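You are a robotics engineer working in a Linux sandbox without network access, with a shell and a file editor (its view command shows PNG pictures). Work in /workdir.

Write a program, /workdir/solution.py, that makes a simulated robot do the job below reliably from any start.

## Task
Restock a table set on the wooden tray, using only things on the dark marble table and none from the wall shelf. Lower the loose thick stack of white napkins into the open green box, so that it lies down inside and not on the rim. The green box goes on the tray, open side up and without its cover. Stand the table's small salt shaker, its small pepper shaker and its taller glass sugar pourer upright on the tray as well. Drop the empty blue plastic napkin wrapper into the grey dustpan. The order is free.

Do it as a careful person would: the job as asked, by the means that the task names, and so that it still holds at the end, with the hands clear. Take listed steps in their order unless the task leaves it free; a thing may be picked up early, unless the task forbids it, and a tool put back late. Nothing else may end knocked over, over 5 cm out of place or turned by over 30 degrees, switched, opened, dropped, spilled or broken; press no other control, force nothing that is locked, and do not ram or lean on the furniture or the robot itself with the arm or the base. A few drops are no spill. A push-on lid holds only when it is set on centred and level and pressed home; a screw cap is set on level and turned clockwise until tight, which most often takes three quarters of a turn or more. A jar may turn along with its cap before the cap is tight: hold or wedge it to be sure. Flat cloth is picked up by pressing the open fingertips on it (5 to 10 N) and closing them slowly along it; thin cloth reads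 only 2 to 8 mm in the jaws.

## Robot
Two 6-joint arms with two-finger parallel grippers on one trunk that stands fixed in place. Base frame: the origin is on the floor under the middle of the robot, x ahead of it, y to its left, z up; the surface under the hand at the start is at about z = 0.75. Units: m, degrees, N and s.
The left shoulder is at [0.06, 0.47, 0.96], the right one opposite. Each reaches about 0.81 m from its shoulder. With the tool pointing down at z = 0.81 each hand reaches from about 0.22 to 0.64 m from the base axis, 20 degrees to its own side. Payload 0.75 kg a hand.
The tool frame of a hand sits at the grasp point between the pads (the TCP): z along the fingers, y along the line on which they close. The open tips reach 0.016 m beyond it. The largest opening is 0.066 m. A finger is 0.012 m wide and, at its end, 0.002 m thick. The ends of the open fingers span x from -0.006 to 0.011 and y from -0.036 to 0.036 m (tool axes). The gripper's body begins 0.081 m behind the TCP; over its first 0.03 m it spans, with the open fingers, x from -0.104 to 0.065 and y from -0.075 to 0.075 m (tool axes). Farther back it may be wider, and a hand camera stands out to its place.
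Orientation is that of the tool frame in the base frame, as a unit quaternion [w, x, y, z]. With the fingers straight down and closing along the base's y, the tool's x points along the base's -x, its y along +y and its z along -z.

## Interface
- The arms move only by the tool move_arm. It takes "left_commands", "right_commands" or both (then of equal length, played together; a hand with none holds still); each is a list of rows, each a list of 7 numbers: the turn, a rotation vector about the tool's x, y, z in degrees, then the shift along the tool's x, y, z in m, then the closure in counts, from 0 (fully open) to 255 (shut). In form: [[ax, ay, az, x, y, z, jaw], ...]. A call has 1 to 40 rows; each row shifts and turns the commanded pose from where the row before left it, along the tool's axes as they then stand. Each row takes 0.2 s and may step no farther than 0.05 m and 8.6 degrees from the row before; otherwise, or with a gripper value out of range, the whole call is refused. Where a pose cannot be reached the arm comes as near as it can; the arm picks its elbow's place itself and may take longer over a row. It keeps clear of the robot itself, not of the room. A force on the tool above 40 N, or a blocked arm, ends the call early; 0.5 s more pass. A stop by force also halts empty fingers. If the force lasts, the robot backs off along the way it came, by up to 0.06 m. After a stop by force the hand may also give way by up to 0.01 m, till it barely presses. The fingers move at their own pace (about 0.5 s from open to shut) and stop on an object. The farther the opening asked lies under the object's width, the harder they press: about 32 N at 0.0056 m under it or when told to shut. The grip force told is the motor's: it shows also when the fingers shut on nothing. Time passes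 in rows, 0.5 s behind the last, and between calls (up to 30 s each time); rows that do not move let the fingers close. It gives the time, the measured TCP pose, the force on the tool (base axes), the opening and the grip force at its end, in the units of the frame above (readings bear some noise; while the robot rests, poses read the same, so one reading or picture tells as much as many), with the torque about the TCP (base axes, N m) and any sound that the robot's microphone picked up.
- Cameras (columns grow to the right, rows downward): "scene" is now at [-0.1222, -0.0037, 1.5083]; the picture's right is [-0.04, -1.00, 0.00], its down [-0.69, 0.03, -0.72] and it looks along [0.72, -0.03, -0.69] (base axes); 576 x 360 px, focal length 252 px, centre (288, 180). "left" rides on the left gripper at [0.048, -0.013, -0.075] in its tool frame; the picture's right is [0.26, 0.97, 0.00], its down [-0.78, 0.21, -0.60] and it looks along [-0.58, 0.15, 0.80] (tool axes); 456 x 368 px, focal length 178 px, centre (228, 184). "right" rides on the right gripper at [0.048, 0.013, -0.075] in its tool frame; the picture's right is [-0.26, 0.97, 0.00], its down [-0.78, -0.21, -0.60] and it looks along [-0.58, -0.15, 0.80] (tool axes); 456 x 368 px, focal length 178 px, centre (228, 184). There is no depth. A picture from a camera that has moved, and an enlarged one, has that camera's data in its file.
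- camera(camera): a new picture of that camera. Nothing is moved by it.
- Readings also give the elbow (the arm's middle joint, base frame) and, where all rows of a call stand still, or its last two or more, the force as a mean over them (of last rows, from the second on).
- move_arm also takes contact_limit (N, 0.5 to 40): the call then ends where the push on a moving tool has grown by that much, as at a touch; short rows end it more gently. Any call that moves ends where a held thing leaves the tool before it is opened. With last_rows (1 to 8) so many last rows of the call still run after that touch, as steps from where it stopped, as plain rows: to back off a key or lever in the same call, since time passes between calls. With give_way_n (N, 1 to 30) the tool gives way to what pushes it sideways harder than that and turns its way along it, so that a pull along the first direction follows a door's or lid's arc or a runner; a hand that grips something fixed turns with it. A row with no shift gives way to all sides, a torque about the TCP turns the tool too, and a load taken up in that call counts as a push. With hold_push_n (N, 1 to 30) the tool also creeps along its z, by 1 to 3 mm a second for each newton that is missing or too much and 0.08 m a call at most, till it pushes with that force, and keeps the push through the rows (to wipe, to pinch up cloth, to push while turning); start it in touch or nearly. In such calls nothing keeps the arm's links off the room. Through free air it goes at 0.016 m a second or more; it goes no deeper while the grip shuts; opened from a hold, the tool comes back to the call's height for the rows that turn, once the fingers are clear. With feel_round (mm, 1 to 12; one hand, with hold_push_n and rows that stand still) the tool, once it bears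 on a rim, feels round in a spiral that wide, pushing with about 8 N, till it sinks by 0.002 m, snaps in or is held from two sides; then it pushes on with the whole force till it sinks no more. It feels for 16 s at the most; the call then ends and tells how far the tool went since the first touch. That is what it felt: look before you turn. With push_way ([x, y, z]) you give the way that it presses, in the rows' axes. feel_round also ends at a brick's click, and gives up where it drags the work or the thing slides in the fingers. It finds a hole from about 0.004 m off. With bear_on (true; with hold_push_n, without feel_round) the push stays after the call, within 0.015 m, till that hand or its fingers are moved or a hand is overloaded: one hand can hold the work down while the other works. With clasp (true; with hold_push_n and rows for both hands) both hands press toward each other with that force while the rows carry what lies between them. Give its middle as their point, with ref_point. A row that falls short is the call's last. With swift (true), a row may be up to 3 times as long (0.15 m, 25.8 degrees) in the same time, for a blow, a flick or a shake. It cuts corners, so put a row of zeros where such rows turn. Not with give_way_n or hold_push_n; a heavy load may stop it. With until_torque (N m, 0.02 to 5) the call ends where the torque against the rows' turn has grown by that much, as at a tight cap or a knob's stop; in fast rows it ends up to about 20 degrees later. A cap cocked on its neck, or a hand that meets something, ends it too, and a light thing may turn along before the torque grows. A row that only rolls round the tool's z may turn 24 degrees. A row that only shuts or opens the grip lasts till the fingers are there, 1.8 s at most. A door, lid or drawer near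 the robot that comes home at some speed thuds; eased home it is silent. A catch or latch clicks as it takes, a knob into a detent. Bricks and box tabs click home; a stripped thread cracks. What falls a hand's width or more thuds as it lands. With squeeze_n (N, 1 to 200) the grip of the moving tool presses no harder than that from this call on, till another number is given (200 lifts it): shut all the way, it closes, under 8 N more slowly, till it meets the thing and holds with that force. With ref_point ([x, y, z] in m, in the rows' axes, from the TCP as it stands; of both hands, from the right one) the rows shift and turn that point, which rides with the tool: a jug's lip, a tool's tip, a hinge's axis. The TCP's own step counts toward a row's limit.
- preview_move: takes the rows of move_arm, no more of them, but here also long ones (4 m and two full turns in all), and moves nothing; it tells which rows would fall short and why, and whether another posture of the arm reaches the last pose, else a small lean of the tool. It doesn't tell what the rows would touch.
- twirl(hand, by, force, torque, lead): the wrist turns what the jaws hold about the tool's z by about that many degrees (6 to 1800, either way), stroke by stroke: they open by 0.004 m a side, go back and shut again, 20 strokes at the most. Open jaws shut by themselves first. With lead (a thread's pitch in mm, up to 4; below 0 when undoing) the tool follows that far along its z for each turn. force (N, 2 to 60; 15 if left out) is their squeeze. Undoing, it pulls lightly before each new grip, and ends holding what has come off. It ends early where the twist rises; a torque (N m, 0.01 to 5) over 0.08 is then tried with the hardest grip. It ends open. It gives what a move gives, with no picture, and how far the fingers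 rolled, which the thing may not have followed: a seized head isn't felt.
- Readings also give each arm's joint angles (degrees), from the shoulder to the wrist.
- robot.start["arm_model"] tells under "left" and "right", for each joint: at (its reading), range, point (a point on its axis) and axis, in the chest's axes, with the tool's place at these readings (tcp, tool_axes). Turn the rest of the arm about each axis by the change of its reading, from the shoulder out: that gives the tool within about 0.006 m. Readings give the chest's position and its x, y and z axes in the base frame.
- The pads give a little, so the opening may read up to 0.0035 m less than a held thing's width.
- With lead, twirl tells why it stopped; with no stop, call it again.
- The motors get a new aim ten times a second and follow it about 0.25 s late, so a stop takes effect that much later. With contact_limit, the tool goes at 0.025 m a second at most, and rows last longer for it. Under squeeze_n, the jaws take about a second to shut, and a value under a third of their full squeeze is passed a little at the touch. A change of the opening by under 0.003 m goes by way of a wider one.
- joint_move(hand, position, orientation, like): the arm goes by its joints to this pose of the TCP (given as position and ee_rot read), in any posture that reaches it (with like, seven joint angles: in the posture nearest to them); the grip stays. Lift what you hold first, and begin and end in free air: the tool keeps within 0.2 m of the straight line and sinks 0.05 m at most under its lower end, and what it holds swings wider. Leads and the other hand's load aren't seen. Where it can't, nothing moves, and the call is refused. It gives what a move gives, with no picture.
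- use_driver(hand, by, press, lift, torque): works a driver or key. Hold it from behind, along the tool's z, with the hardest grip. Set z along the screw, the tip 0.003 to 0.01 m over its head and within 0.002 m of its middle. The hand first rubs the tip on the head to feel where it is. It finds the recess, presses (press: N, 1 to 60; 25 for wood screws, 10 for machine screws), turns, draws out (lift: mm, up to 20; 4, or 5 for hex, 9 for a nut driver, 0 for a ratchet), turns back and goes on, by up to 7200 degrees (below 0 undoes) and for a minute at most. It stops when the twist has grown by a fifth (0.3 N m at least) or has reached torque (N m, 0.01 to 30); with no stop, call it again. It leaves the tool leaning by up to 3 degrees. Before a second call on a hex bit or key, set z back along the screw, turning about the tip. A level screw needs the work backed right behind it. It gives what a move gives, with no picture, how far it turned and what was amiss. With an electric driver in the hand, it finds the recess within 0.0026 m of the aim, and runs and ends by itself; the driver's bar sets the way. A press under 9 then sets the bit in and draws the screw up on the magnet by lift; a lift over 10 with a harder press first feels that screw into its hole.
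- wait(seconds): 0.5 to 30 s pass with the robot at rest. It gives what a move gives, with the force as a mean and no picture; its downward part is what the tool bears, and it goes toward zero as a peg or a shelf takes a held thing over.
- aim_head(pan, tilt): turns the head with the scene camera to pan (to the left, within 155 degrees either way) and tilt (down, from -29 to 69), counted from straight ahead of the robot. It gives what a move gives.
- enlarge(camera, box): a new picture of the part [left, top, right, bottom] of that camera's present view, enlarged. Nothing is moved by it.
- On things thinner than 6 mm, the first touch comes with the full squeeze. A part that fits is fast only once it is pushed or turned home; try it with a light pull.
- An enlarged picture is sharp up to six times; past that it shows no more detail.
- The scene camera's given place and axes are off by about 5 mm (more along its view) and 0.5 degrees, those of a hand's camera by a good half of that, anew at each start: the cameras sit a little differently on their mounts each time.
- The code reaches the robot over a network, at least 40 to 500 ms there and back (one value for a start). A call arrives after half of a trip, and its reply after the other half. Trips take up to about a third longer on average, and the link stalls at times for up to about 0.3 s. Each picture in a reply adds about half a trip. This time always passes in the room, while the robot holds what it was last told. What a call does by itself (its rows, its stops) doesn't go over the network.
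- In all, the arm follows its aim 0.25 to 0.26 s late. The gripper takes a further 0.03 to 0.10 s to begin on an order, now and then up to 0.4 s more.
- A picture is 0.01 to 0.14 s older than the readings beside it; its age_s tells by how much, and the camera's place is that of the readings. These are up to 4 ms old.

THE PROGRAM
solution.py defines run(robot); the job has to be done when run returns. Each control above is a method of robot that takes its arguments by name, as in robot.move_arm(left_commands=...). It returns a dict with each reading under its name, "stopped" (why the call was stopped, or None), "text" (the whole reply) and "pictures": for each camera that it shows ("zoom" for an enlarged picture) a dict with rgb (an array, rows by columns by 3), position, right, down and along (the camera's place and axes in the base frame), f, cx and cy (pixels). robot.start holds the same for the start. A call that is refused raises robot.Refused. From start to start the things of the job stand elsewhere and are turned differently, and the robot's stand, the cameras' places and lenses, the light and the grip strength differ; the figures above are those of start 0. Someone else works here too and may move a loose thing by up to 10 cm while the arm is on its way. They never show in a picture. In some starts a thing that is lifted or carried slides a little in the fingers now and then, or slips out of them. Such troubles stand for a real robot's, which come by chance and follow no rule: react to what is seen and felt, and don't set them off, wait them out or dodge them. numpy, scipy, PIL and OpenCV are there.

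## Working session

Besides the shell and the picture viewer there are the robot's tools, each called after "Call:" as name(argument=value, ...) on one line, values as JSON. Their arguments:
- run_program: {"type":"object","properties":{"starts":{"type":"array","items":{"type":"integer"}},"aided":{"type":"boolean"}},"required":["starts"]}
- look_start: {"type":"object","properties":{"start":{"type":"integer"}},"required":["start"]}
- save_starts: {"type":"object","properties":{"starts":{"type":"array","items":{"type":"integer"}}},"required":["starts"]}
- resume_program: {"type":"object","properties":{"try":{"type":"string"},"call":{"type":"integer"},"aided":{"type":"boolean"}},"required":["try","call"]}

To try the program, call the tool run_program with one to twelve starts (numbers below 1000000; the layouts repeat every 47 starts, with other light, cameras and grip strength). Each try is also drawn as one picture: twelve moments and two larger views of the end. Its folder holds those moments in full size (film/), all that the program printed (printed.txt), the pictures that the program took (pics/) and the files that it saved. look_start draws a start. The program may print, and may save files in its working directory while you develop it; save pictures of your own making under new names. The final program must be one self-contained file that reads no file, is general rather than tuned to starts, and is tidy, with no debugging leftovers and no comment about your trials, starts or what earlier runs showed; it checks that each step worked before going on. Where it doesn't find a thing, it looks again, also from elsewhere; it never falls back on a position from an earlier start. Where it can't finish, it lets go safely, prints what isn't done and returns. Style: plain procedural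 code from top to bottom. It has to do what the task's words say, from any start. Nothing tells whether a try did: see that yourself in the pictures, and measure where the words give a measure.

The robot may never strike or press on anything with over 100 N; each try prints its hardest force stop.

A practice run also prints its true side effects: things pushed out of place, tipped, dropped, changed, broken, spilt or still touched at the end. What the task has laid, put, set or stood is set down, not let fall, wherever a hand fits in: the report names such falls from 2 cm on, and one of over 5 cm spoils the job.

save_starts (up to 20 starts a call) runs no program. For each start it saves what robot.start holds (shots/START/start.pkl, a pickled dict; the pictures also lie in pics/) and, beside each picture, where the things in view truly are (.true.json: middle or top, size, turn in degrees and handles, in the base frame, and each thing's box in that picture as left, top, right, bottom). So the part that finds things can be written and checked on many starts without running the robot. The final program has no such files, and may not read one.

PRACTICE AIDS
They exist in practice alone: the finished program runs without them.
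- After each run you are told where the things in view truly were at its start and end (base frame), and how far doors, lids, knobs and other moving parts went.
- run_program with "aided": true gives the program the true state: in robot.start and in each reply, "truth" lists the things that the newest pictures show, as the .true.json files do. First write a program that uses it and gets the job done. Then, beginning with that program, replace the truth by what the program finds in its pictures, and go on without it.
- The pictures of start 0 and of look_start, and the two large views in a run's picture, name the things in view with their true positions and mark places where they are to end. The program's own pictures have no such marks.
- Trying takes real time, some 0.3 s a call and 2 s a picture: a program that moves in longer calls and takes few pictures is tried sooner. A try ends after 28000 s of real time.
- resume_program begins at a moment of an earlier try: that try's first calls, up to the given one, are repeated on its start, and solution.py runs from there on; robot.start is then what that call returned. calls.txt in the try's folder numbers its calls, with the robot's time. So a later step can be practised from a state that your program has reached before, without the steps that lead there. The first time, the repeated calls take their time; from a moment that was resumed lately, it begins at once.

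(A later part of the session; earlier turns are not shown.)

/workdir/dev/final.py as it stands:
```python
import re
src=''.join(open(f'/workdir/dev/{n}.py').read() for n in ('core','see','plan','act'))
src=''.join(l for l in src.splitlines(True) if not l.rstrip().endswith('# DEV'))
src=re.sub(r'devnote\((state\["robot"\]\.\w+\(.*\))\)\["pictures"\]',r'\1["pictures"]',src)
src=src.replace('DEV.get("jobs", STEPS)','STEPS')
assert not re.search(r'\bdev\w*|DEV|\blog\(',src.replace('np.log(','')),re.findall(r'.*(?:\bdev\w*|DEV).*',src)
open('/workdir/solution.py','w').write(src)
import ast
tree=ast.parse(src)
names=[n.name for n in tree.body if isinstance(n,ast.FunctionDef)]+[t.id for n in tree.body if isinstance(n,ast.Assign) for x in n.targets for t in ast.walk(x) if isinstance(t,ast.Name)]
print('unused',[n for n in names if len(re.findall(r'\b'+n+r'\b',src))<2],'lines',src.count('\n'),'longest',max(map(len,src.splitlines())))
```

Call:
run_program(starts=[486,945,1002,943,953,964,996,952,956,993,966,942], aided=true)

```text
start 486: the program ran to its end; ended at 289 s after 191 calls; force stops 0; side effects: none; picture: runs/039_start486/film.png
truly, at the start (base frame, m): napkin stack middle [0.32, 0.23, 0.767]; spare napkin box top [0.248, -0.02, 0.753], turned -88.0 degrees; spare napkin box middle [0.248, -0.02, 0.78], turned -88.0 degrees; tray top [0.506, -0.053, 0.759], turned 5.0 degrees; salt shaker middle [0.229, -0.182, 0.794], turned 65.0 degrees; pepper shaker middle [0.221, -0.268, 0.794], turned 112.0 degrees; sugar pourer middle [0.215, -0.357, 0.817], turned 66.0 degrees; napkin wrapper middle [0.483, 0.471, 0.763]; dustpan top [0.55, 0.24, 0.755], turned 0.0 degrees; standing paper napkin middle [0.549, -0.44, 0.84], its own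 corners [[0.548, -0.408, 0.79], [0.553, -0.472, 0.79], [0.555, -0.482, 0.888], [0.542, -0.398, 0.888]], 8% lying open; full napkin box middle [0.55, -0.44, 0.785], turned -82.0 degrees; boxed napkin stack middle [0.55, -0.44, 0.772]; full napkin box base middle [0.55, -0.44, 0.757], turned -82.0 degrees; open paper napkin middle [0.54, -0.68, 0.751], its own corners [[0.443, -0.568, 0.75], [0.428, -0.777, 0.75], [0.637, -0.792, 0.75], [0.652, -0.583, 0.75]], 100% lying open
truly, at the end (base frame, m): napkin stack middle [0.441, -0.014, 0.778]; spare napkin box top [0.445, -0.015, 0.762], turned -175.0 degrees; spare napkin box middle [0.445, -0.015, 0.789], turned -175.0 degrees; tray top [0.506, -0.053, 0.759], turned 5.0 degrees; salt shaker middle [0.495, -0.119, 0.803], turned 104.0 degrees; pepper shaker middle [0.399, -0.123, 0.803], turned 165.0 degrees; sugar pourer middle [0.568, -0.091, 0.826], turned 127.0 degrees; napkin wrapper middle [0.551, 0.234, 0.768]; dustpan top [0.55, 0.24, 0.755], turned 0.0 degrees; standing paper napkin middle [0.549, -0.44, 0.84], its own corners [[0.548, -0.408, 0.79], [0.553, -0.472, 0.79], [0.555, -0.482, 0.888], [0.542, -0.398, 0.888]], 8% lying open; full napkin box middle [0.55, -0.44, 0.785], turned -82.0 degrees
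All done.

start 945: the program ran to its end; ended at 274 s after 191 calls; force stops 0; side effects: none; picture: runs/039_start945/film.png
truly, at the start (base frame, m): napkin stack middle [0.37, 0.28, 0.767]; spare napkin box top [0.344, 0.045, 0.753], turned 104.0 degrees; spare napkin box middle [0.344, 0.045, 0.78], turned 104.0 degrees; tray top [0.56, -0.091, 0.759], turned 89.0 degrees; salt shaker middle [0.346, -0.127, 0.794], turned -37.0 degrees; pepper shaker middle [0.237, -0.11, 0.794], turned 165.0 degrees; sugar pourer middle [0.317, -0.329, 0.817], turned 70.0 degrees; napkin wrapper middle [0.533, 0.521, 0.763]; dustpan top [0.639, 0.307, 0.755], turned -1.0 degrees; wooden tray middle [0.56, -0.091, 0.781], turned 89.0 degrees; standing paper napkin middle [0.599, -0.39, 0.84], its own corners [[0.598, -0.358, 0.79], [0.603, -0.422, 0.79], [0.605, -0.432, 0.888], [0.592, -0.348, 0.888]], 8% lying open; full napkin box middle [0.6, -0.39, 0.785], turned -82.0 degrees
truly, at the end (base frame, m): napkin stack middle [0.562, -0.031, 0.778]; spare napkin box top [0.565, -0.031, 0.762], turned 74.0 degrees; spare napkin box middle [0.565, -0.031, 0.789], turned 74.0 degrees; tray top [0.56, -0.091, 0.759], turned 89.0 degrees; salt shaker middle [0.564, -0.202, 0.803], turned -29.0 degrees; pepper shaker middle [0.497, -0.167, 0.803], turned 166.0 degrees; sugar pourer middle [0.628, -0.169, 0.826], turned -20.0 degrees; napkin wrapper middle [0.652, 0.3, 0.768]; dustpan top [0.639, 0.307, 0.755], turned -1.0 degrees
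All done.

start 1002: the program ran to its end; ended at 318 s after 190 calls; force stops 0; side effects: none; picture: runs/039_start1002/film.png
truly, at the start (base frame, m): napkin stack middle [0.42, 0.23, 0.767]; spare napkin box top [0.311, 0.001, 0.753], turned 83.0 degrees; spare napkin box middle [0.311, 0.001, 0.78], turned 83.0 degrees; tray top [0.61, -0.09, 0.759], turned -90.0 degrees; salt shaker middle [0.363, -0.133, 0.794], turned 110.0 degrees; pepper shaker middle [0.379, -0.323, 0.794], turned 98.0 degrees; sugar pourer middle [0.46, -0.43, 0.817], turned -32.0 degrees; napkin wrapper middle [0.583, 0.471, 0.763]; dustpan top [0.609, 0.244, 0.755], turned -174.0 degrees; dustpan middle [0.647, 0.248, 0.782], turned -174.0 degrees; wooden tray middle [0.61, -0.09, 0.781], turned -90.0 degrees
truly, at the end (base frame, m): napkin stack middle [0.588, -0.028, 0.778]; spare napkin box top [0.585, -0.025, 0.762], turned 0.0 degrees; spare napkin box middle [0.585, -0.025, 0.789], turned 0.0 degrees; tray top [0.61, -0.09, 0.759], turned -90.0 degrees; salt shaker middle [0.611, -0.165, 0.803], turned 0.0 degrees; pepper shaker middle [0.548, -0.206, 0.803], turned 87.0 degrees; sugar pourer middle [0.675, -0.206, 0.826], turned -75.0 degrees; napkin wrapper middle [0.611, 0.24, 0.77]; dustpan top [0.609, 0.244, 0.755], turned -174.0 degrees
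All done.

start 943: the program ran to its end; ended at 284 s after 187 calls; force stops 0; side effects: none; picture: runs/039_start943/film.png
truly, at the start (base frame, m): napkin stack middle [0.32, 0.23, 0.767]; spare napkin box top [0.264, 0.037, 0.753], turned 6.0 degrees; spare napkin box middle [0.264, 0.037, 0.78], turned 6.0 degrees; tray top [0.51, -0.09, 0.759], turned -90.0 degrees; salt shaker middle [0.287, -0.087, 0.794], turned -157.0 degrees; pepper shaker middle [0.292, -0.194, 0.794], turned -121.0 degrees; sugar pourer middle [0.207, -0.329, 0.817], turned 84.0 degrees; napkin wrapper middle [0.483, 0.471, 0.763]; dustpan top [0.55, 0.24, 0.755], turned 0.0 degrees; standing paper napkin middle [0.549, -0.44, 0.84], its own corners [[0.548, -0.408, 0.79], [0.553, -0.472, 0.79], [0.555, -0.482, 0.888], [0.542, -0.398, 0.888]], 8% lying open; full napkin box middle [0.55, -0.44, 0.785], turned -82.0 degrees; full napkin box base middle [0.55, -0.44, 0.757], turned -82.0 degrees; open paper napkin middle [0.54, -0.68, 0.751], its own corners [[0.443, -0.568, 0.75], [0.428, -0.777, 0.75], [0.637, -0.792, 0.75], [0.652, -0.583, 0.75]], 100% lying open
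truly, at the end (base frame, m): napkin stack middle [0.487, -0.017, 0.778]; spare napkin box top [0.484, -0.014, 0.762], turned -90.0 degrees; spare napkin box middle [0.484, -0.014, 0.789], turned -90.0 degrees; tray top [0.51, -0.09, 0.759], turned -90.0 degrees; salt shaker middle [0.512, -0.204, 0.803], turned 174.0 degrees; pepper shaker middle [0.448, -0.148, 0.803], turned -131.0 degrees; sugar pourer middle [0.578, -0.145, 0.826], turned 145.0 degrees; napkin wrapper middle [0.554, 0.246, 0.766]; dustpan top [0.55, 0.24, 0.755], turned 0.0 degrees; standing paper napkin middle [0.549, -0.44, 0.84], its own corners [[0.548, -0.408, 0.79], [0.553, -0.472, 0.79], [0.555, -0.482, 0.888], [0.542, -0.398, 0.888]], 8% lying open; full napkin box middle [0.55, -0.44, 0.785], turned -82.0 degrees
All done.

start 953: the program ran to its end; ended at 325 s after 194 calls; force stops 0; side effects: none; picture: runs/039_start953/film.png
truly, at the start (base frame, m): napkin stack middle [0.42, 0.23, 0.767]; spare napkin box top [0.338, 0.081, 0.753], turned -35.0 degrees; spare napkin box middle [0.338, 0.081, 0.78], turned -35.0 degrees; tray top [0.582, -0.096, 0.759], turned -88.0 degrees; salt shaker middle [0.287, -0.098, 0.794], turned 155.0 degrees; pepper shaker middle [0.381, -0.242, 0.794], turned 117.0 degrees; sugar pourer middle [0.413, -0.444, 0.817], turned 20.0 degrees; napkin wrapper middle [0.583, 0.471, 0.763]; dustpan top [0.65, 0.24, 0.755], turned 0.0 degrees; wooden tray middle [0.582, -0.096, 0.781], turned -88.0 degrees; dustpan middle [0.612, 0.24, 0.782], turned 0.0 degrees
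truly, at the end (base frame, m): napkin stack middle [0.557, -0.018, 0.778]; spare napkin box top [0.556, -0.017, 0.762], turned -88.0 degrees; spare napkin box middle [0.556, -0.017, 0.789], turned -88.0 degrees; tray top [0.582, -0.096, 0.759], turned -88.0 degrees; salt shaker middle [0.626, -0.132, 0.803], turned 22.0 degrees; pepper shaker middle [0.524, -0.212, 0.803], turned -173.0 degrees; sugar pourer middle [0.652, -0.206, 0.826], turned -35.0 degrees; napkin wrapper middle [0.641, 0.238, 0.769]; dustpan top [0.65, 0.24, 0.755], turned 0.0 degrees
All done.

start 964: the program ran to its end; ended at 338 s after 207 calls; force stops 0; side effects: none; picture: runs/039_start964/film.png
truly, at the start (base frame, m): napkin stack middle [0.37, 0.23, 0.767]; spare napkin box top [0.306, 0.104, 0.753], turned -94.0 degrees; spare napkin box middle [0.306, 0.104, 0.78], turned -94.0 degrees; tray top [0.536, -0.096, 0.759], turned -94.0 degrees; salt shaker middle [0.32, -0.009, 0.794], turned 12.0 degrees; pepper shaker middle [0.335, -0.261, 0.794], turned 12.0 degrees; sugar pourer middle [0.339, -0.375, 0.817], turned 117.0 degrees; napkin wrapper middle [0.533, 0.471, 0.763]; dustpan top [0.6, 0.24, 0.755], turned 0.0 degrees; wooden tray middle [0.536, -0.096, 0.781], turned -94.0 degrees; dustpan middle [0.562, 0.24, 0.782], turned 0.0 degrees
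truly, at the end (base frame, m): napkin stack middle [0.514, -0.019, 0.778]; spare napkin box top [0.514, -0.016, 0.762], turned -94.0 degrees; spare napkin box middle [0.514, -0.016, 0.789], turned -94.0 degrees; tray top [0.536, -0.096, 0.759], turned -94.0 degrees; salt shaker middle [0.53, -0.208, 0.803], turned -5.0 degrees; pepper shaker middle [0.469, -0.165, 0.803], turned 11.0 degrees; sugar pourer middle [0.598, -0.155, 0.826], turned 54.0 degrees; napkin wrapper middle [0.6, 0.227, 0.769]; dustpan top [0.6, 0.24, 0.755], turned 0.0 degrees; standing paper napkin middle [0.599, -0.44, 0.84], its own corners [[0.598, -0.408, 0.79], [0.603, -0.472, 0.79], [0.605, -0.482, 0.888], [0.592, -0.398, 0.888]], 8% lying open
All done.

start 996: the program ran to its end; ended at 303 s after 198 calls; force stops 0; side effects: none; picture: runs/039_start996/film.png
truly, at the start (base frame, m): napkin stack middle [0.42, 0.23, 0.767]; spare napkin box top [0.328, 0.048, 0.753], turned 122.0 degrees; spare napkin box middle [0.328, 0.048, 0.78], turned 123.0 degrees; tray top [0.61, -0.09, 0.759], turned -90.0 degrees; salt shaker middle [0.361, -0.134, 0.794], turned -19.0 degrees; pepper shaker middle [0.31, -0.214, 0.794], turned 40.0 degrees; sugar pourer middle [0.397, -0.409, 0.817], turned 13.0 degrees; napkin wrapper middle [0.583, 0.471, 0.763]; dustpan top [0.65, 0.24, 0.755], turned 0.0 degrees; dustpan middle [0.612, 0.24, 0.782], turned 0.0 degrees
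truly, at the end (base frame, m): napkin stack middle [0.588, -0.048, 0.778]; spare napkin box middle [0.585, -0.045, 0.789], turned 89.0 degrees; salt shaker middle [0.614, -0.166, 0.803], turned 7.0 degrees; pepper shaker middle [0.55, -0.202, 0.803], turned 8.0 degrees; sugar pourer middle [0.675, -0.206, 0.826], turned -34.0 degrees; napkin wrapper middle [0.667, 0.229, 0.766]; dustpan top [0.65, 0.24, 0.755], turned 0.0 degrees
All done.

start 952: the program ran to its end; ended at 267 s after 192 calls; force stops 0; side effects: none; picture: runs/039_start952/film.png
truly, at the start (base frame, m): napkin stack middle [0.32, 0.23, 0.767]; spare napkin box top [0.255, 0.103, 0.753], turned 176.0 degrees; spare napkin box middle [0.255, 0.103, 0.78], turned 176.0 degrees; tray top [0.51, -0.09, 0.759], turned -90.0 degrees; salt shaker middle [0.3, -0.094, 0.794], turned 90.0 degrees; pepper shaker middle [0.364, -0.346, 0.794], turned -1.0 degrees; sugar pourer middle [0.263, -0.399, 0.817], turned -157.0 degrees; napkin wrapper middle [0.483, 0.471, 0.763]; dustpan top [0.55, 0.24, 0.755], turned 0.0 degrees; wooden tray middle [0.51, -0.09, 0.781], turned -90.0 degrees; dustpan middle [0.512, 0.24, 0.782], turned 0.0 degrees; standing paper napkin middle [0.549, -0.44, 0.84], its own corners [[0.548, -0.408, 0.79], [0.553, -0.472, 0.79], [0.555, -0.482, 0.888], [0.542, -0.398, 0.888]], 8% lying open
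truly, at the end (base frame, m): napkin stack middle [0.485, -0.018, 0.778]; spare napkin box top [0.486, -0.014, 0.762], turned 90.0 degrees; spare napkin box middle [0.486, -0.014, 0.789], turned 90.0 degrees; tray top [0.51, -0.09, 0.759], turned -90.0 degrees; salt shaker middle [0.513, -0.2, 0.803], turned 122.0 degrees; pepper shaker middle [0.45, -0.146, 0.803], turned -73.0 degrees; sugar pourer middle [0.58, -0.145, 0.826], turned 127.0 degrees; napkin wrapper middle [0.557, 0.239, 0.765]; dustpan top [0.55, 0.24, 0.755], turned 0.0 degrees; standing paper napkin middle [0.549, -0.44, 0.84], its own corners [[0.548, -0.408, 0.79], [0.553, -0.472, 0.79], [0.555, -0.482, 0.888], [0.542, -0.398, 0.888]], 8% lying open; full napkin box middle [0.55, -0.44, 0.785], turned -82.0 degrees
All done.

start 956: the program ran to its end; ended at 285 s after 194 calls; force stops 0; side effects: none; picture: runs/039_start956/film.png
truly, at the start (base frame, m): napkin stack middle [0.32, 0.23, 0.767]; spare napkin box top [0.248, -0.02, 0.753], turned -88.0 degrees; spare napkin box middle [0.248, -0.02, 0.78], turned -88.0 degrees; tray top [0.506, -0.053, 0.759], turned 5.0 degrees; salt shaker middle [0.229, -0.182, 0.794], turned 65.0 degrees; pepper shaker middle [0.221, -0.268, 0.794], turned 112.0 degrees; sugar pourer middle [0.215, -0.357, 0.817], turned 66.0 degrees; napkin wrapper middle [0.483, 0.471, 0.763]; dustpan top [0.55, 0.24, 0.755], turned 0.0 degrees; standing paper napkin middle [0.549, -0.44, 0.84], its own corners [[0.548, -0.408, 0.79], [0.553, -0.472, 0.79], [0.555, -0.482, 0.888], [0.542, -0.398, 0.888]], 8% lying open; full napkin box middle [0.55, -0.44, 0.785], turned -82.0 degrees; boxed napkin stack middle [0.55, -0.44, 0.772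]; full napkin box base middle [0.55, -0.44, 0.757], turned -82.0 degrees; wooden tray middle [0.506, -0.053, 0.781], turned 5.0 degrees; dustpan middle [0.512, 0.24, 0.782], turned 0.0 degrees; open paper napkin middle [0.54, -0.68, 0.751], its own corners [[0.443, -0.568, 0.75], [0.428, -0.777, 0.75], [0.637, -0.792, 0.75], [0.652, -0.583, 0.75]], 100% lying open
truly, at the end (base frame, m): napkin stack middle [0.449, -0.018, 0.778]; spare napkin box top [0.447, -0.015, 0.762], turned 5.0 degrees; spare napkin box middle [0.447, -0.015, 0.789], turned 5.0 degrees; tray top [0.506, -0.053, 0.759], turned 5.0 degrees; salt shaker middle [0.493, -0.117, 0.803], turned 104.0 degrees; pepper shaker middle [0.398, -0.124, 0.803], turned 165.0 degrees; sugar pourer middle [0.568, -0.092, 0.826], turned 144.0 degrees; napkin wrapper middle [0.553, 0.232, 0.769]; dustpan top [0.55, 0.24, 0.755], turned 0.0 degrees; standing paper napkin middle [0.549, -0.44, 0.84], its own corners [[0.548, -0.408, 0.79], [0.553, -0.472, 0.79], [0.555, -0.482, 0.888], [0.542, -0.398, 0.888]], 8% lying open; full napkin box middle [0.55, -0.44, 0.785], turned -82.0 degrees
All done.

start 993: the program ran to its end; ended at 274 s after 187 calls; force stops 0; side effects: none; picture: runs/039_start993/film.png
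truly, at the start (base frame, m): napkin stack middle [0.32, 0.23, 0.767]; spare napkin box top [0.249, 0.017, 0.753], turned -90.0 degrees; spare napkin box middle [0.249, 0.017, 0.78], turned -90.0 degrees; tray top [0.547, -0.142, 0.759], turned 86.0 degrees; salt shaker middle [0.302, -0.149, 0.794], turned 154.0 degrees; pepper shaker middle [0.225, -0.347, 0.794], turned 56.0 degrees; sugar pourer middle [0.365, -0.461, 0.817], turned 162.0 degrees; napkin wrapper middle [0.483, 0.471, 0.763]; dustpan top [0.55, 0.24, 0.755], turned 0.0 degrees; dustpan middle [0.512, 0.24, 0.782], turned 0.0 degrees; wooden tray middle [0.547, -0.142, 0.781], turned 86.0 degrees; standing paper napkin middle [0.549, -0.44, 0.84], its own corners [[0.548, -0.408, 0.79], [0.553, -0.472, 0.79], [0.555, -0.482, 0.888], [0.542, -0.398, 0.888]], 8% lying open
truly, at the end (base frame, m): napkin stack middle [0.528, -0.071, 0.778]; spare napkin box top [0.528, -0.068, 0.762], turned 176.0 degrees; spare napkin box middle [0.528, -0.068, 0.789], turned 176.0 degrees; tray top [0.547, -0.142, 0.759], turned 86.0 degrees; salt shaker middle [0.542, -0.256, 0.803], turned 126.0 degrees; pepper shaker middle [0.478, -0.212, 0.803], turned 52.0 degrees; sugar pourer middle [0.61, -0.222, 0.826], turned 124.0 degrees; napkin wrapper middle [0.56, 0.238, 0.766]; dustpan top [0.55, 0.24, 0.755], turned 0.0 degrees; standing paper napkin middle [0.549, -0.44, 0.84], its own corners [[0.548, -0.408, 0.79], [0.553, -0.472, 0.79], [0.555, -0.482, 0.888], [0.542, -0.398, 0.888]], 8% lying open; full napkin box middle [0.55, -0.44, 0.785], turned -82.0 degrees
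All done.

start 966: the program ran to its end; ended at 274 s after 203 calls; force stops 0; side effects: none; picture: runs/039_start966/film.png
truly, at the start (base frame, m): napkin stack middle [0.37, 0.23, 0.767]; spare napkin box top [0.274, 0.097, 0.753], turned 71.0 degrees; spare napkin box middle [0.274, 0.097, 0.78], turned 71.0 degrees; tray top [0.544, -0.086, 0.759], turned -95.0 degrees; salt shaker middle [0.298, -0.11, 0.794], turned -104.0 degrees; pepper shaker middle [0.336, -0.241, 0.794], turned 46.0 degrees; sugar pourer middle [0.438, -0.341, 0.817], turned 140.0 degrees; napkin wrapper middle [0.533, 0.471, 0.763]; dustpan top [0.6, 0.24, 0.755], turned 0.0 degrees; wooden tray middle [0.544, -0.086, 0.781], turned -95.0 degrees
truly, at the end (base frame, m): napkin stack middle [0.523, -0.024, 0.778]; spare napkin box top [0.521, -0.021, 0.762], turned -4.0 degrees; spare napkin box middle [0.521, -0.021, 0.789], turned -4.0 degrees; tray top [0.544, -0.086, 0.759], turned -95.0 degrees; salt shaker middle [0.535, -0.196, 0.803], turned -115.0 degrees; pepper shaker middle [0.476, -0.153, 0.803], turned 43.0 degrees; sugar pourer middle [0.6, -0.148, 0.826], turned 94.0 degrees; napkin wrapper middle [0.606, 0.235, 0.768]; dustpan top [0.6, 0.24, 0.755], turned 0.0 degrees; standing paper napkin middle [0.599, -0.44, 0.84], its own corners [[0.598, -0.408, 0.79], [0.603, -0.472, 0.79], [0.605, -0.482, 0.888], [0.592, -0.398, 0.888]], 8% lying open
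All done.

start 942: the program ran to its end; ended at 352 s after 190 calls; force stops 0; side effects: none; picture: runs/039_start942/film.png
truly, at the start (base frame, m): napkin stack middle [0.37, 0.23, 0.767]; spare napkin box top [0.328, -0.005, 0.753], turned 75.0 degrees; spare napkin box middle [0.328, -0.005, 0.78], turned 75.0 degrees; tray top [0.567, -0.103, 0.759], turned 93.0 degrees; salt shaker middle [0.36, -0.243, 0.794], turned 46.0 degrees; pepper shaker middle [0.281, -0.133, 0.794], turned -23.0 degrees; sugar pourer middle [0.32, -0.332, 0.817], turned 99.0 degrees; napkin wrapper middle [0.533, 0.471, 0.763]; dustpan top [0.6, 0.24, 0.755], turned 0.0 degrees; dustpan middle [0.562, 0.24, 0.782], turned 0.0 degrees; wooden tray middle [0.567, -0.103, 0.781], turned 93.0 degrees; standing paper napkin middle [0.599, -0.44, 0.84], its own corners [[0.598, -0.408, 0.79], [0.603, -0.472, 0.79], [0.605, -0.482, 0.888], [0.592, -0.398, 0.888]], 8% lying open
truly, at the end (base frame, m): napkin stack middle [0.532, -0.026, 0.778]; spare napkin box top [0.531, -0.027, 0.762], turned 91.0 degrees; spare napkin box middle [0.531, -0.027, 0.789], turned 91.0 degrees; tray top [0.567, -0.103, 0.759], turned 93.0 degrees; salt shaker middle [0.571, -0.159, 0.803], turned -80.0 degrees; pepper shaker middle [0.509, -0.222, 0.803], turned -81.0 degrees; sugar pourer middle [0.637, -0.212, 0.826], turned 21.0 degrees; napkin wrapper middle [0.613, 0.237, 0.767]; dustpan top [0.6, 0.24, 0.755], turned 0.0 degrees; standing paper napkin middle [0.599, -0.44, 0.84], its own corners [[0.598, -0.408, 0.79], [0.603, -0.472, 0.79], [0.605, -0.482, 0.888], [0.592, -0.398, 0.888]], 8% lying open
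All done.
```

```bash
cd /workdir && python3 dev/final.py && wc -l solution.py && sed -n 1,420p solution.py
```

```text
unused [] lines 1601 longest 120
1601 solution.py
"""Restock the table set: wrapper into the dustpan, napkins into the green box, box and jars on to the tray.

The head camera finds the things and maps the marble's pattern. Matching that pattern in the hands' cameras tells
where the hands truly are. Each step is looked at afterwards and, where it has not worked, is done again."""
from contextlib import suppress
from itertools import combinations, product

import cv2
import numpy as np
from scipy.ndimage import map_coordinates
from scipy.optimize import least_squares, minimize
from scipy.spatial.transform import Rotation

# ---------------------------------------------------------------- robot data
TABLE, TABLE_EDGE, FAR_LIMIT = 0.75, 0.16, 0.8
SIDE = {"left": 1, "right": -1}
MIRROR = np.diag([1.0, -1.0, 1.0])
UP = np.array([0.0, 0.0, 1.0])
SHOULDER = np.array([0.06, -0.47, 0.96])
UPPER_ARM, FOREARM, HAND, ELBOW_BEND = 0.3059, 0.30, 0.1997, np.radians(11.31)
TOOL_AHEAD = np.array([[0.0, 0, 1], [0, 1, 0], [-1, 0, 0]])
TOOL_DOWN = np.diag([-1.0, 1.0, -1.0])
FRICTION_LAG = np.radians([0.18, 0.78, 0.5, 0.15, 0.3, 0.18])
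FULL_OPENING = 0.066
DECK_SHADOW = 0.224
CAMERA_AT = np.array([0.0481, -0.0128, -0.0745])
CAMERA_AXES = Rotation.from_matrix([[0.2562, 0.9666, 0.0], [-0.7756, 0.2054, -0.5968],
                                    [-0.5768, 0.1531, 0.8024]]).as_matrix()
FINGER_EDGES = np.array([[[0.0161, 0.0504, -0.02], [0.0101, 0.0372, 0.01]],
                         [[-0.0020, 0.0328, 0.0066], [-0.0153, 0.0366, -0.03]]])
# Spread of: joint zeros, sag per N m, the map's place, axes and scale, the tool's place and axes.
ERROR_SPREAD = np.r_[np.radians([2, 2, 2, 3, 2, 2.5, 0.15, 0.3, 0.6, 0.6]), 0.008, 0.008, 0.003,
                     np.radians([0.4, 0.4, 0.7]), [0.007] * 3, [0.0012] * 3, np.radians([0.4] * 3)]
LOCAL_SPREAD = np.r_[[0.001] * 3, np.radians([0.15] * 3)]
MAP_STEP, MAP_CORNER, MAP_SHAPE = 0.0015, np.array([0.08, -0.80]), (600, 1040)
NOTHING = np.zeros((0, 3))

state = {}  # the robot, the table's map and how far the job has got
arms = {}  # for each hand: its readings, its error model and the points of what it holds
things = {}  # for each thing that has been seen: the middle of its foot ("p"), its turn ("yaw") and a jar's "tilt"


# ------------------------------------------------------------------ geometry
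def rot_x(a):
    return np.array([[1, 0, 0], [0, np.cos(a), -np.sin(a)], [0, np.sin(a), np.cos(a)]])


def rot_y(a):
    return np.array([[np.cos(a), 0, np.sin(a)], [0, 1, 0], [-np.sin(a), 0, np.cos(a)]])


def rot_z(a):
    return np.array([[np.cos(a), -np.sin(a), 0], [np.sin(a), np.cos(a), 0], [0, 0, 1]])


def from_vector(v):
    return Rotation.from_rotvec(v).as_matrix()


def to_vector(R):
    return Rotation.from_matrix(R).as_rotvec()


def heading(yaw):
    return np.array([np.cos(yaw), np.sin(yaw), 0.0])


def wrap(angle, period=2 * np.pi):
    return (angle + period / 2) % period - period / 2


def pointing(yaw, lean=0.0):
    """Tool axes with the fingers down, leaning toward the heading `yaw` and closing across it."""
    return rot_z(yaw) @ rot_y(-lean) @ TOOL_DOWN


def forward(hand, q):
    """Tool pose, joint axes and joint places for six joint angles."""
    waist = rot_z(q[0])
    fore = waist @ rot_y(q[1] + q[2] - np.pi / 2)
    rolled = fore @ rot_x(q[3])
    R = rolled @ rot_y(q[4]) @ rot_x(q[5]) @ TOOL_AHEAD
    elbow = SHOULDER + waist @ rot_y(q[1] + ELBOW_BEND) @ UP * UPPER_ARM
    wrist = elbow + fore[:, 0] * FOREARM
    p = wrist + R[:, 2] * HAND
    axes = np.array([UP, waist[:, 1], waist[:, 1], fore[:, 0], rolled[:, 1], R[:, 2]])
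    places = np.array([SHOULDER, SHOULDER, elbow, wrist, wrist, wrist])
    if hand == "left":
        return MIRROR @ p, MIRROR @ R @ MIRROR, -axes @ MIRROR, places @ MIRROR
    return p, R, axes, places


def inverse(hand, p, R):
    """Joint angles, elbow up, that come nearest to a tool pose."""
    if hand == "left":
        p, R = MIRROR @ p, MIRROR @ R @ MIRROR
    w = p - HAND * R[:, 2] - SHOULDER
    d = np.linalg.norm(w)
    a = np.arccos(np.clip((UPPER_ARM**2 + d * d - FOREARM**2) / (2 * UPPER_ARM * d), -1, 1))
    b = np.arccos(np.clip((UPPER_ARM**2 + FOREARM**2 - d * d) / (2 * UPPER_ARM * FOREARM), -1, 1))
    q = [np.arctan2(w[1], w[0]), np.arctan2(np.hypot(w[0], w[1]), w[2]) - a - ELBOW_BEND, np.pi - b + ELBOW_BEND]
    M = (rot_z(q[0]) @ rot_y(q[1] + q[2] - np.pi / 2)).T @ R @ TOOL_AHEAD.T
    return np.array(q + [np.arctan2(M[1, 0], -M[2, 0]), np.arccos(np.clip(M[0, 0], -1, 1)),
                         np.arctan2(M[0, 1], M[0, 2])])


# ------------------------------------------------- where the hands truly are
def error_basis(hand, q):
    """How each entry of ERROR_SPREAD shifts and turns the tool in this posture."""
    p, R, axes, places = forward(hand, q)
    J = np.vstack([np.cross(axes, p - places).T, axes.T])
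    middles = np.array([places[1] + places[2], places[2] + places[4], places[4] + p]) / 2
    weights = np.array([8.0, 7.0, 9.0])
    torque = [np.cross(UP, middles[k:] - places[j]) @ axes[j] @ weights[k:]
              for j, k in ((1, 0), (2, 1), (3, 2), (4, 2))]
    zero = np.zeros((3, 3))
    lever = p - [0.4, 0, TABLE]
    swing = np.cross(np.eye(3), lever * UP).T + np.outer(np.cross(UP, lever), UP)
    on_map = np.block([[np.eye(3), swing, np.diag(lever)], [zero, np.eye(3), zero]])
    return np.hstack([J, J[:, 1:5] * torque, on_map, np.block([[R, zero], [zero, R]])]) * ERROR_SPREAD


def error_kernel(q, basis, sightings):
    """The covariance between the tool's error in a posture and its errors in the measured ones."""
    return np.hstack([basis @ other.T + np.diag(LOCAL_SPREAD**2) * np.exp(-np.sum((q - at) ** 2 * [8, 8, 8, 2, 2, 1]))
                      for at, other, _, _ in sightings])


def learn_error(hand, q, error, spread):
    """Add a measured gap between the read and the true tool pose to the arm's error model."""
    arm = arms[hand]
    seen = arm["sightings"] = arm["sightings"][-39:] + [(q, error_basis(hand, q), error, spread)]
    K = np.vstack([error_kernel(at, basis, seen) for at, basis, _, _ in seen])
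    K += np.diag(np.concatenate([s[3] for s in seen]) ** 2)
    arm["weights"] = np.linalg.solve(K, np.concatenate([s[2] for s in seen]))


def pose_error(hand, q):
    """The shift and turn from the read to the true tool pose in a posture."""
    arm = arms[hand]
    if not arm["sightings"]:
        return np.zeros(6)
    return error_kernel(q, error_basis(hand, q), arm["sightings"]) @ arm["weights"]


def pose_at(hand, q):
    p, R = forward(hand, q)[:2]
    error = pose_error(hand, q)
    return p + error[:3], from_vector(error[3:]) @ R


def tool_pose(hand):
    return pose_at(hand, arms[hand]["q"])


def joints_for(hand, p, R):
    """The joint readings at which the tool truly has a pose."""
    q = inverse(hand, p, R)
    for _ in range(3):
        error = pose_error(hand, q)
        q = inverse(hand, p - error[:3], from_vector(-error[3:]) @ R)
    return q


# -------------------------------------------------------------------- moving
def note(reply):
    """Keep the readings of a reply."""
    for hand, arm in arms.items():
        w, x, y, z = reply[hand + "_ee_rot"]
        arm["q"] = inverse(hand, np.array(reply[hand + "_position"]), Rotation.from_quat([x, y, z, w]).as_matrix())
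        arm["force"] = np.array(reply.get(hand + "_mean force", reply[hand + "_contact_force"]))
        arm["opening"] = reply[hand + "_opening"]
        arm["turned over"] = reply[hand + "_joint angles"][5] < 0
    return reply["stopped"]


def jaw_counts(opening):
    return int(np.clip(round(255 * (1 - opening / FULL_OPENING)), 0, 255))


def rows_between(a, b, jaw):
    """Rows that take the commanded pose from a to b within the limits of a row."""
    turn = to_vector(a[1].T @ b[1])
    n = int(max(np.linalg.norm(b[0] - a[0]) / 0.049, np.degrees(np.linalg.norm(turn)) / 8.5)) + 1
    return [np.degrees(turn / n).tolist() + ((a[1] @ from_vector(turn * i / n)).T @ (b[0] - a[0]) / n).tolist() + [jaw]
            for i in range(n)]


def follow(hand, poses, opening=None, **options):
    """Go through a list of true tool poses, leading each joint by its friction. Returns why it stopped, if it did."""
    arm = arms[hand]
    path = [joints_for(hand, p, R) for p, R in poses]
    goal = arm["jaw"] if opening is None else jaw_counts(opening)
    jaws = np.interp(np.arange(len(path)), [-1, min(len(path) - 1, 7)], [arm["jaw"], goal]).round().astype(int).tolist()
    for first in range(0, len(path), 18):
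        last, lag, rows = arm["q"], arm["lag"], []
        commanded = forward(hand, last + lag)
        for q, jaw in zip(path[first:first + 18], jaws[first:]):
            lag = np.clip(lag + 4 * (q - last), -FRICTION_LAG, FRICTION_LAG)
            aim = forward(hand, q + lag)
            rows += rows_between(commanded, aim, jaw)
            commanded, last, arm["jaw"] = aim, q, jaw
        before = arm["q"]
        stopped = note(state["robot"].move_arm(**{hand + "_commands": rows[:40]}, **options))
        if stopped:
            arm["lag"] = np.zeros(6)
            return stopped
        slack = np.where(np.abs(arm["q"] - before) > FRICTION_LAG, 0, last - arm["q"])
        arm["lag"] = np.clip(lag + slack, -FRICTION_LAG, FRICTION_LAG)
    p, R = tool_pose(hand)
    astray = np.linalg.norm(p - poses[-1][0]) > 0.04 or np.linalg.norm(to_vector(R @ poses[-1][1].T)) > 0.25
    return "fell short" if astray else None


def bearing(hand, p):
    """The heading from a shoulder to a point."""
    return np.arctan2(p[1] + SIDE[hand] * SHOULDER[1], p[0] - SHOULDER[0])


def twist(hand, p, R):
    """How far the hand is rolled from facing away from its shoulder."""
    M = rot_z(-bearing(hand, p)) @ R @ TOOL_DOWN
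    return np.arctan2(M[1, 0] - M[0, 1], M[0, 0] + M[1, 1])


def line(hand, start, end, step, bow=0.0, pace=0):
    """Tool poses from one to another, straight or bowed to the left, turning evenly, early (1) or late (-1)."""
    first, last = (rot_z(-bearing(hand, p)) @ R for p, R in (start, end))
    turn = to_vector(last @ first.T)
    if abs(twist(hand, *start) - twist(hand, *end)) > np.pi:
        turn *= 1 - 2 * np.pi / np.linalg.norm(turn)
    angle = max(np.linalg.norm(turn), np.linalg.norm(to_vector(end[1] @ start[1].T))) * (1 + abs(pace))
    way = end[0] - start[0]
    n = int(max(np.linalg.norm(way) * np.hypot(1, 3 * bow) / step, angle / min(4 * step, 0.11))) + 1
    shares = np.arange(1, n + 1) / n
    arch = np.sin(np.pi * shares) / np.pi
    places = start[0] + np.outer(shares, way) + np.outer(np.pi * bow * arch, np.cross(UP, way))
    return [(p, rot_z(bearing(hand, p)) @ from_vector(turn * s) @ first) for s, p in zip(shares + pace * arch, places)]


def move(hand, p, R=None, step=0.03, within=None, opening=None, **options):
    """Go straight to a true tool pose, and correct until the tool is `within` that distance of it."""
    p = np.asarray(p, float)
    R = tool_pose(hand)[1] if R is None else R
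    gap = np.inf
    for _ in range(5):
        stopped = follow(hand, line(hand, tool_pose(hand), (p, R), step), opening, **options)
        at, axes = tool_pose(hand)
        before, gap = gap, max(np.linalg.norm(at - p), np.linalg.norm(to_vector(axes @ R.T)) / 10)
        if stopped or within is None or gap < within or gap > max(0.7 * before, 0.008):
            break
    return stopped


def shift(hand, by, **options):
    return move(hand, tool_pose(hand)[0] + by, **options)


def set_jaws(hand, opening, rows=2, **options):
    """Change the opening, evenly over some rows, with the arm standing still."""
    arm = arms[hand]
    counts = np.linspace(arm["jaw"], jaw_counts(opening), rows + 1)[1:]
    arm["jaw"] = jaw_counts(opening)
    commands = [[0, 0, 0, 0, 0, 0, int(c)] for c in [*counts, arm["jaw"], arm["jaw"]]]
    stopped = note(state["robot"].move_arm(**{hand + "_commands": commands}, **options))
    return stopped


# ------------------------------------------------------------------- cameras
def camera_axes(view):
    return np.array([view["right"], view["down"], view["along"]], float)


def placed(view, position, axes):
    return dict(view, position=position, right=axes[0], down=axes[1], along=axes[2])


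def nudged(view, by):
    return placed(view, view["position"] + by[:3], camera_axes(view) @ from_vector(by[3:]).T)


def project(view, points):
    d = (np.asarray(points, float) - view["position"]) @ camera_axes(view).T
    return np.array([view["cx"], view["cy"]]) + view["f"] * d[..., :2] / np.maximum(d[..., 2:], 1e-3)


def cast(view, pixels, z):
    """Where the rays through some pixels meet the level z."""
    flat = (np.asarray(pixels, float) - [view["cx"], view["cy"]]) / view["f"]
    rays = np.concatenate([flat, np.ones_like(flat[..., :1])], -1) @ camera_axes(view)
    return view["position"] + rays * ((z - view["position"][2]) / rays[..., 2])[..., None]


def sample(image, pixels):
    return map_coordinates(image, [pixels[..., 1] - 0.5, pixels[..., 0] - 0.5], order=1, mode="nearest")


def picture(camera):
    return state["robot"].camera(camera=camera)["pictures"][camera]


def enlarged(box):
    """A sharp picture of a part of the head camera's view."""
    return state["robot"].enlarge(camera="scene", box=[int(b) for b in box])["pictures"]["zoom"]


def from_head(view):
    """A head-camera picture with the camera's height put right and the robot's own deck marked as hidden."""
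    view = dict(view, position=np.array(view["position"]) - UP * state.get("head error", 0))
    height, width = view["rgb"].shape[:2]
    row = project(view, [DECK_SHADOW, 0, TABLE])[1]
    return dict(view, hidden=np.broadcast_to(np.arange(height)[:, None] > row, (height, width)))


def table_view():
    """A sharp head-camera picture of the work area, put together from six enlarged ones."""
    wide = picture("scene")
    state["wide"] = wide
    height, width = wide["rgb"].shape[:2]
    corners = project(wide, [[x, y, TABLE] for x in (0.17, 0.88) for y in (-0.6, 0.68)])
    left, bottom = max(corners[:, 0].min(), 0), min(corners[:, 1].max(), height)
    w = int(np.ceil((min(corners[:, 0].max(), width) - left) / 24)) * 8
    h = w * 5 // 8
    left, top = min(int(left), width - 3 * w), max(int(bottom) - 2 * h, 0)
    tiles = [[enlarged([left + i * w, top + j * h, left + (i + 1) * w, top + (j + 1) * h]) for i in range(3)]
             for j in range(2)]
    return dict(tiles[0][0], rgb=np.vstack([np.hstack([tile["rgb"] for tile in row]) for row in tiles]))


def close_view(point, radius=0.13):
    """An enlarged head-camera picture around a point."""
    wide = state["wide"]
    height, width = wide["rgb"].shape[:2]
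    h = max(30, int(radius * wide["f"] / np.linalg.norm(point - wide["position"]) / 5) * 5)
    w = h * 8 // 5
    u, v = np.clip(project(wide, point), [w, h], [width - w, height - h]).astype(int)
    return from_head(enlarged([u - w, v - h, u + w, v + h]))


def map_points(cells, z=TABLE):
    xy = MAP_CORNER + MAP_STEP * np.asarray(cells, float)
    return np.concatenate([xy, np.full_like(xy[..., :1], z)], -1)


def top_down(view, image, z=TABLE):
    """A picture redrawn on the table's map, as if all in it lay at the level z."""
    pixels = project(view, map_points(np.moveaxis(np.indices(MAP_SHAPE), 0, -1), z))
    pixels = np.clip(pixels - 0.5, -9, 9999).astype(np.float32)
    return cv2.remap(image, pixels[..., 0], pixels[..., 1], cv2.INTER_LINEAR)


def marble_colour(view):
    """The marble's colour in a picture of the whole work area, judged from that area's darker part."""
    pixels = project(view, np.mgrid[0.25:0.65:100j, -0.6:0.35:240j, TABLE:TABLE:1j].reshape(3, -1).T)
    smooth = cv2.GaussianBlur(view["rgb"].astype(np.float32), (0, 0), 2)
    rgb = np.transpose([sample(smooth[..., k], pixels) for k in range(3)])
    return 1.16 * np.median(rgb[rgb.max(1) < np.percentile(rgb.max(1), 40)], axis=0)


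def marble_pattern(view, hidden=None, reach=2.0):
    """The fine pattern of the bare table top on the map, where it could be seen, and its usual colour."""
    rgb = view["rgb"].astype(np.float32)
    flat = top_down(view, rgb if hidden is None else rgb * ~hidden[..., None])
    smooth = cv2.GaussianBlur(flat, (0, 0), 2)
    grey = smooth.mean(2)
    depth = (map_points(np.moveaxis(np.indices(MAP_SHAPE), 0, -1)) - view["position"]) @ view["along"]
    bare = (grey > 8) & (depth < reach)
    sure = bare & state.get("bare", False)
    usual = np.median(smooth[sure], axis=0) if sure.any() else state["table colour"]
    ratio = smooth / usual
    bare &= (ratio.min(2) > 0.5) & (ratio.max(2) < 1.8) & (np.ptp(ratio, axis=2) < 0.2 * ratio.mean(2))
    bare = cv2.erode(bare.astype(np.float32), np.ones((7, 7)))

    def blur(values, sigma):
        return cv2.GaussianBlur(values * bare, (0, 0), sigma) / (cv2.GaussianBlur(bare, (0, 0), sigma) + 1e-4)

    level = np.log(flat.mean(2) + 5)
    fine = (blur(level, 1.1) - blur(level, 5)) * bare
    return np.clip(fine / (np.sqrt(blur(fine**2, 10)) + 0.006), -2.5, 2.5), bare, usual


def match_marble(view, hidden, search):
    """Correct a hand camera's pose so that the marble it sees matches the head camera's map."""
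    for radius, half in ((search, 22), (6, 16), (3, 16)):
        pattern, bare, _ = marble_pattern(view, hidden, 0.45)
        cover = cv2.blur(bare, (2 * half, 2 * half))
        m = half + radius
        seen, mapped = [], []
        for i, j in np.argwhere(cover[m:-m:12, m:-m:12] > 0.6) * 12 + m:
            score = cv2.matchTemplate(state["marble"][i - m:i + m, j - m:j + m],
                                      pattern[i - half:i + half, j - half:j + half], cv2.TM_CCORR)
            a, b = np.unravel_index(score.argmax(), score.shape)
            if score[a, b] > 0.6 * half**2 * cover[i, j] and 0 < min(a, b) and max(a, b) < 2 * radius:
                peak = [(s[2] - s[0]) / (2 * (2 * s[1] - s[0] - s[2]) + 1e-9)
                        for s in (score[a - 1:a + 2, b], score[a, b - 1:b + 2])]
                seen.append([i - 0.5, j - 0.5])
                mapped.append(np.add(seen[-1], peak) + [a - radius, b - radius])
        if len(seen) < 25:
            return None
        seen, mapped = np.array(seen), np.array(mapped)
        agree = cv2.findHomography(seen, mapped, cv2.RANSAC, 2.0 if radius == search else 1.0, maxIters=5000)[1]
        if agree is None or agree.sum() < 20:
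            return None
        agree = agree.ravel() > 0
        pixels, points = project(view, map_points(seen[agree])), map_points(mapped[agree])
        fit = least_squares(lambda x: np.r_[(cast(nudged(view, x), pixels, TABLE) - points)[:, :2].ravel() / 0.001,
                                            x[:3] / 0.02, x[3:] / 0.07], np.zeros(6), loss="soft_l1")
        view = nudged(view, fit.x)
    if agree.sum() < max(35, 0.45 * len(agree)):
        return None
    return dict(view, spread=2 * np.sqrt(np.diag(np.linalg.inv(fit.jac.T @ fit.jac))))


def nominal_mount(hand):
    """A hand camera's place and axes in the tool frame."""
    if hand == "left":
        return CAMERA_AT, CAMERA_AXES
    return MIRROR @ CAMERA_AT, np.diag([-1.0, 1, 1]) @ CAMERA_AXES @ MIRROR
```

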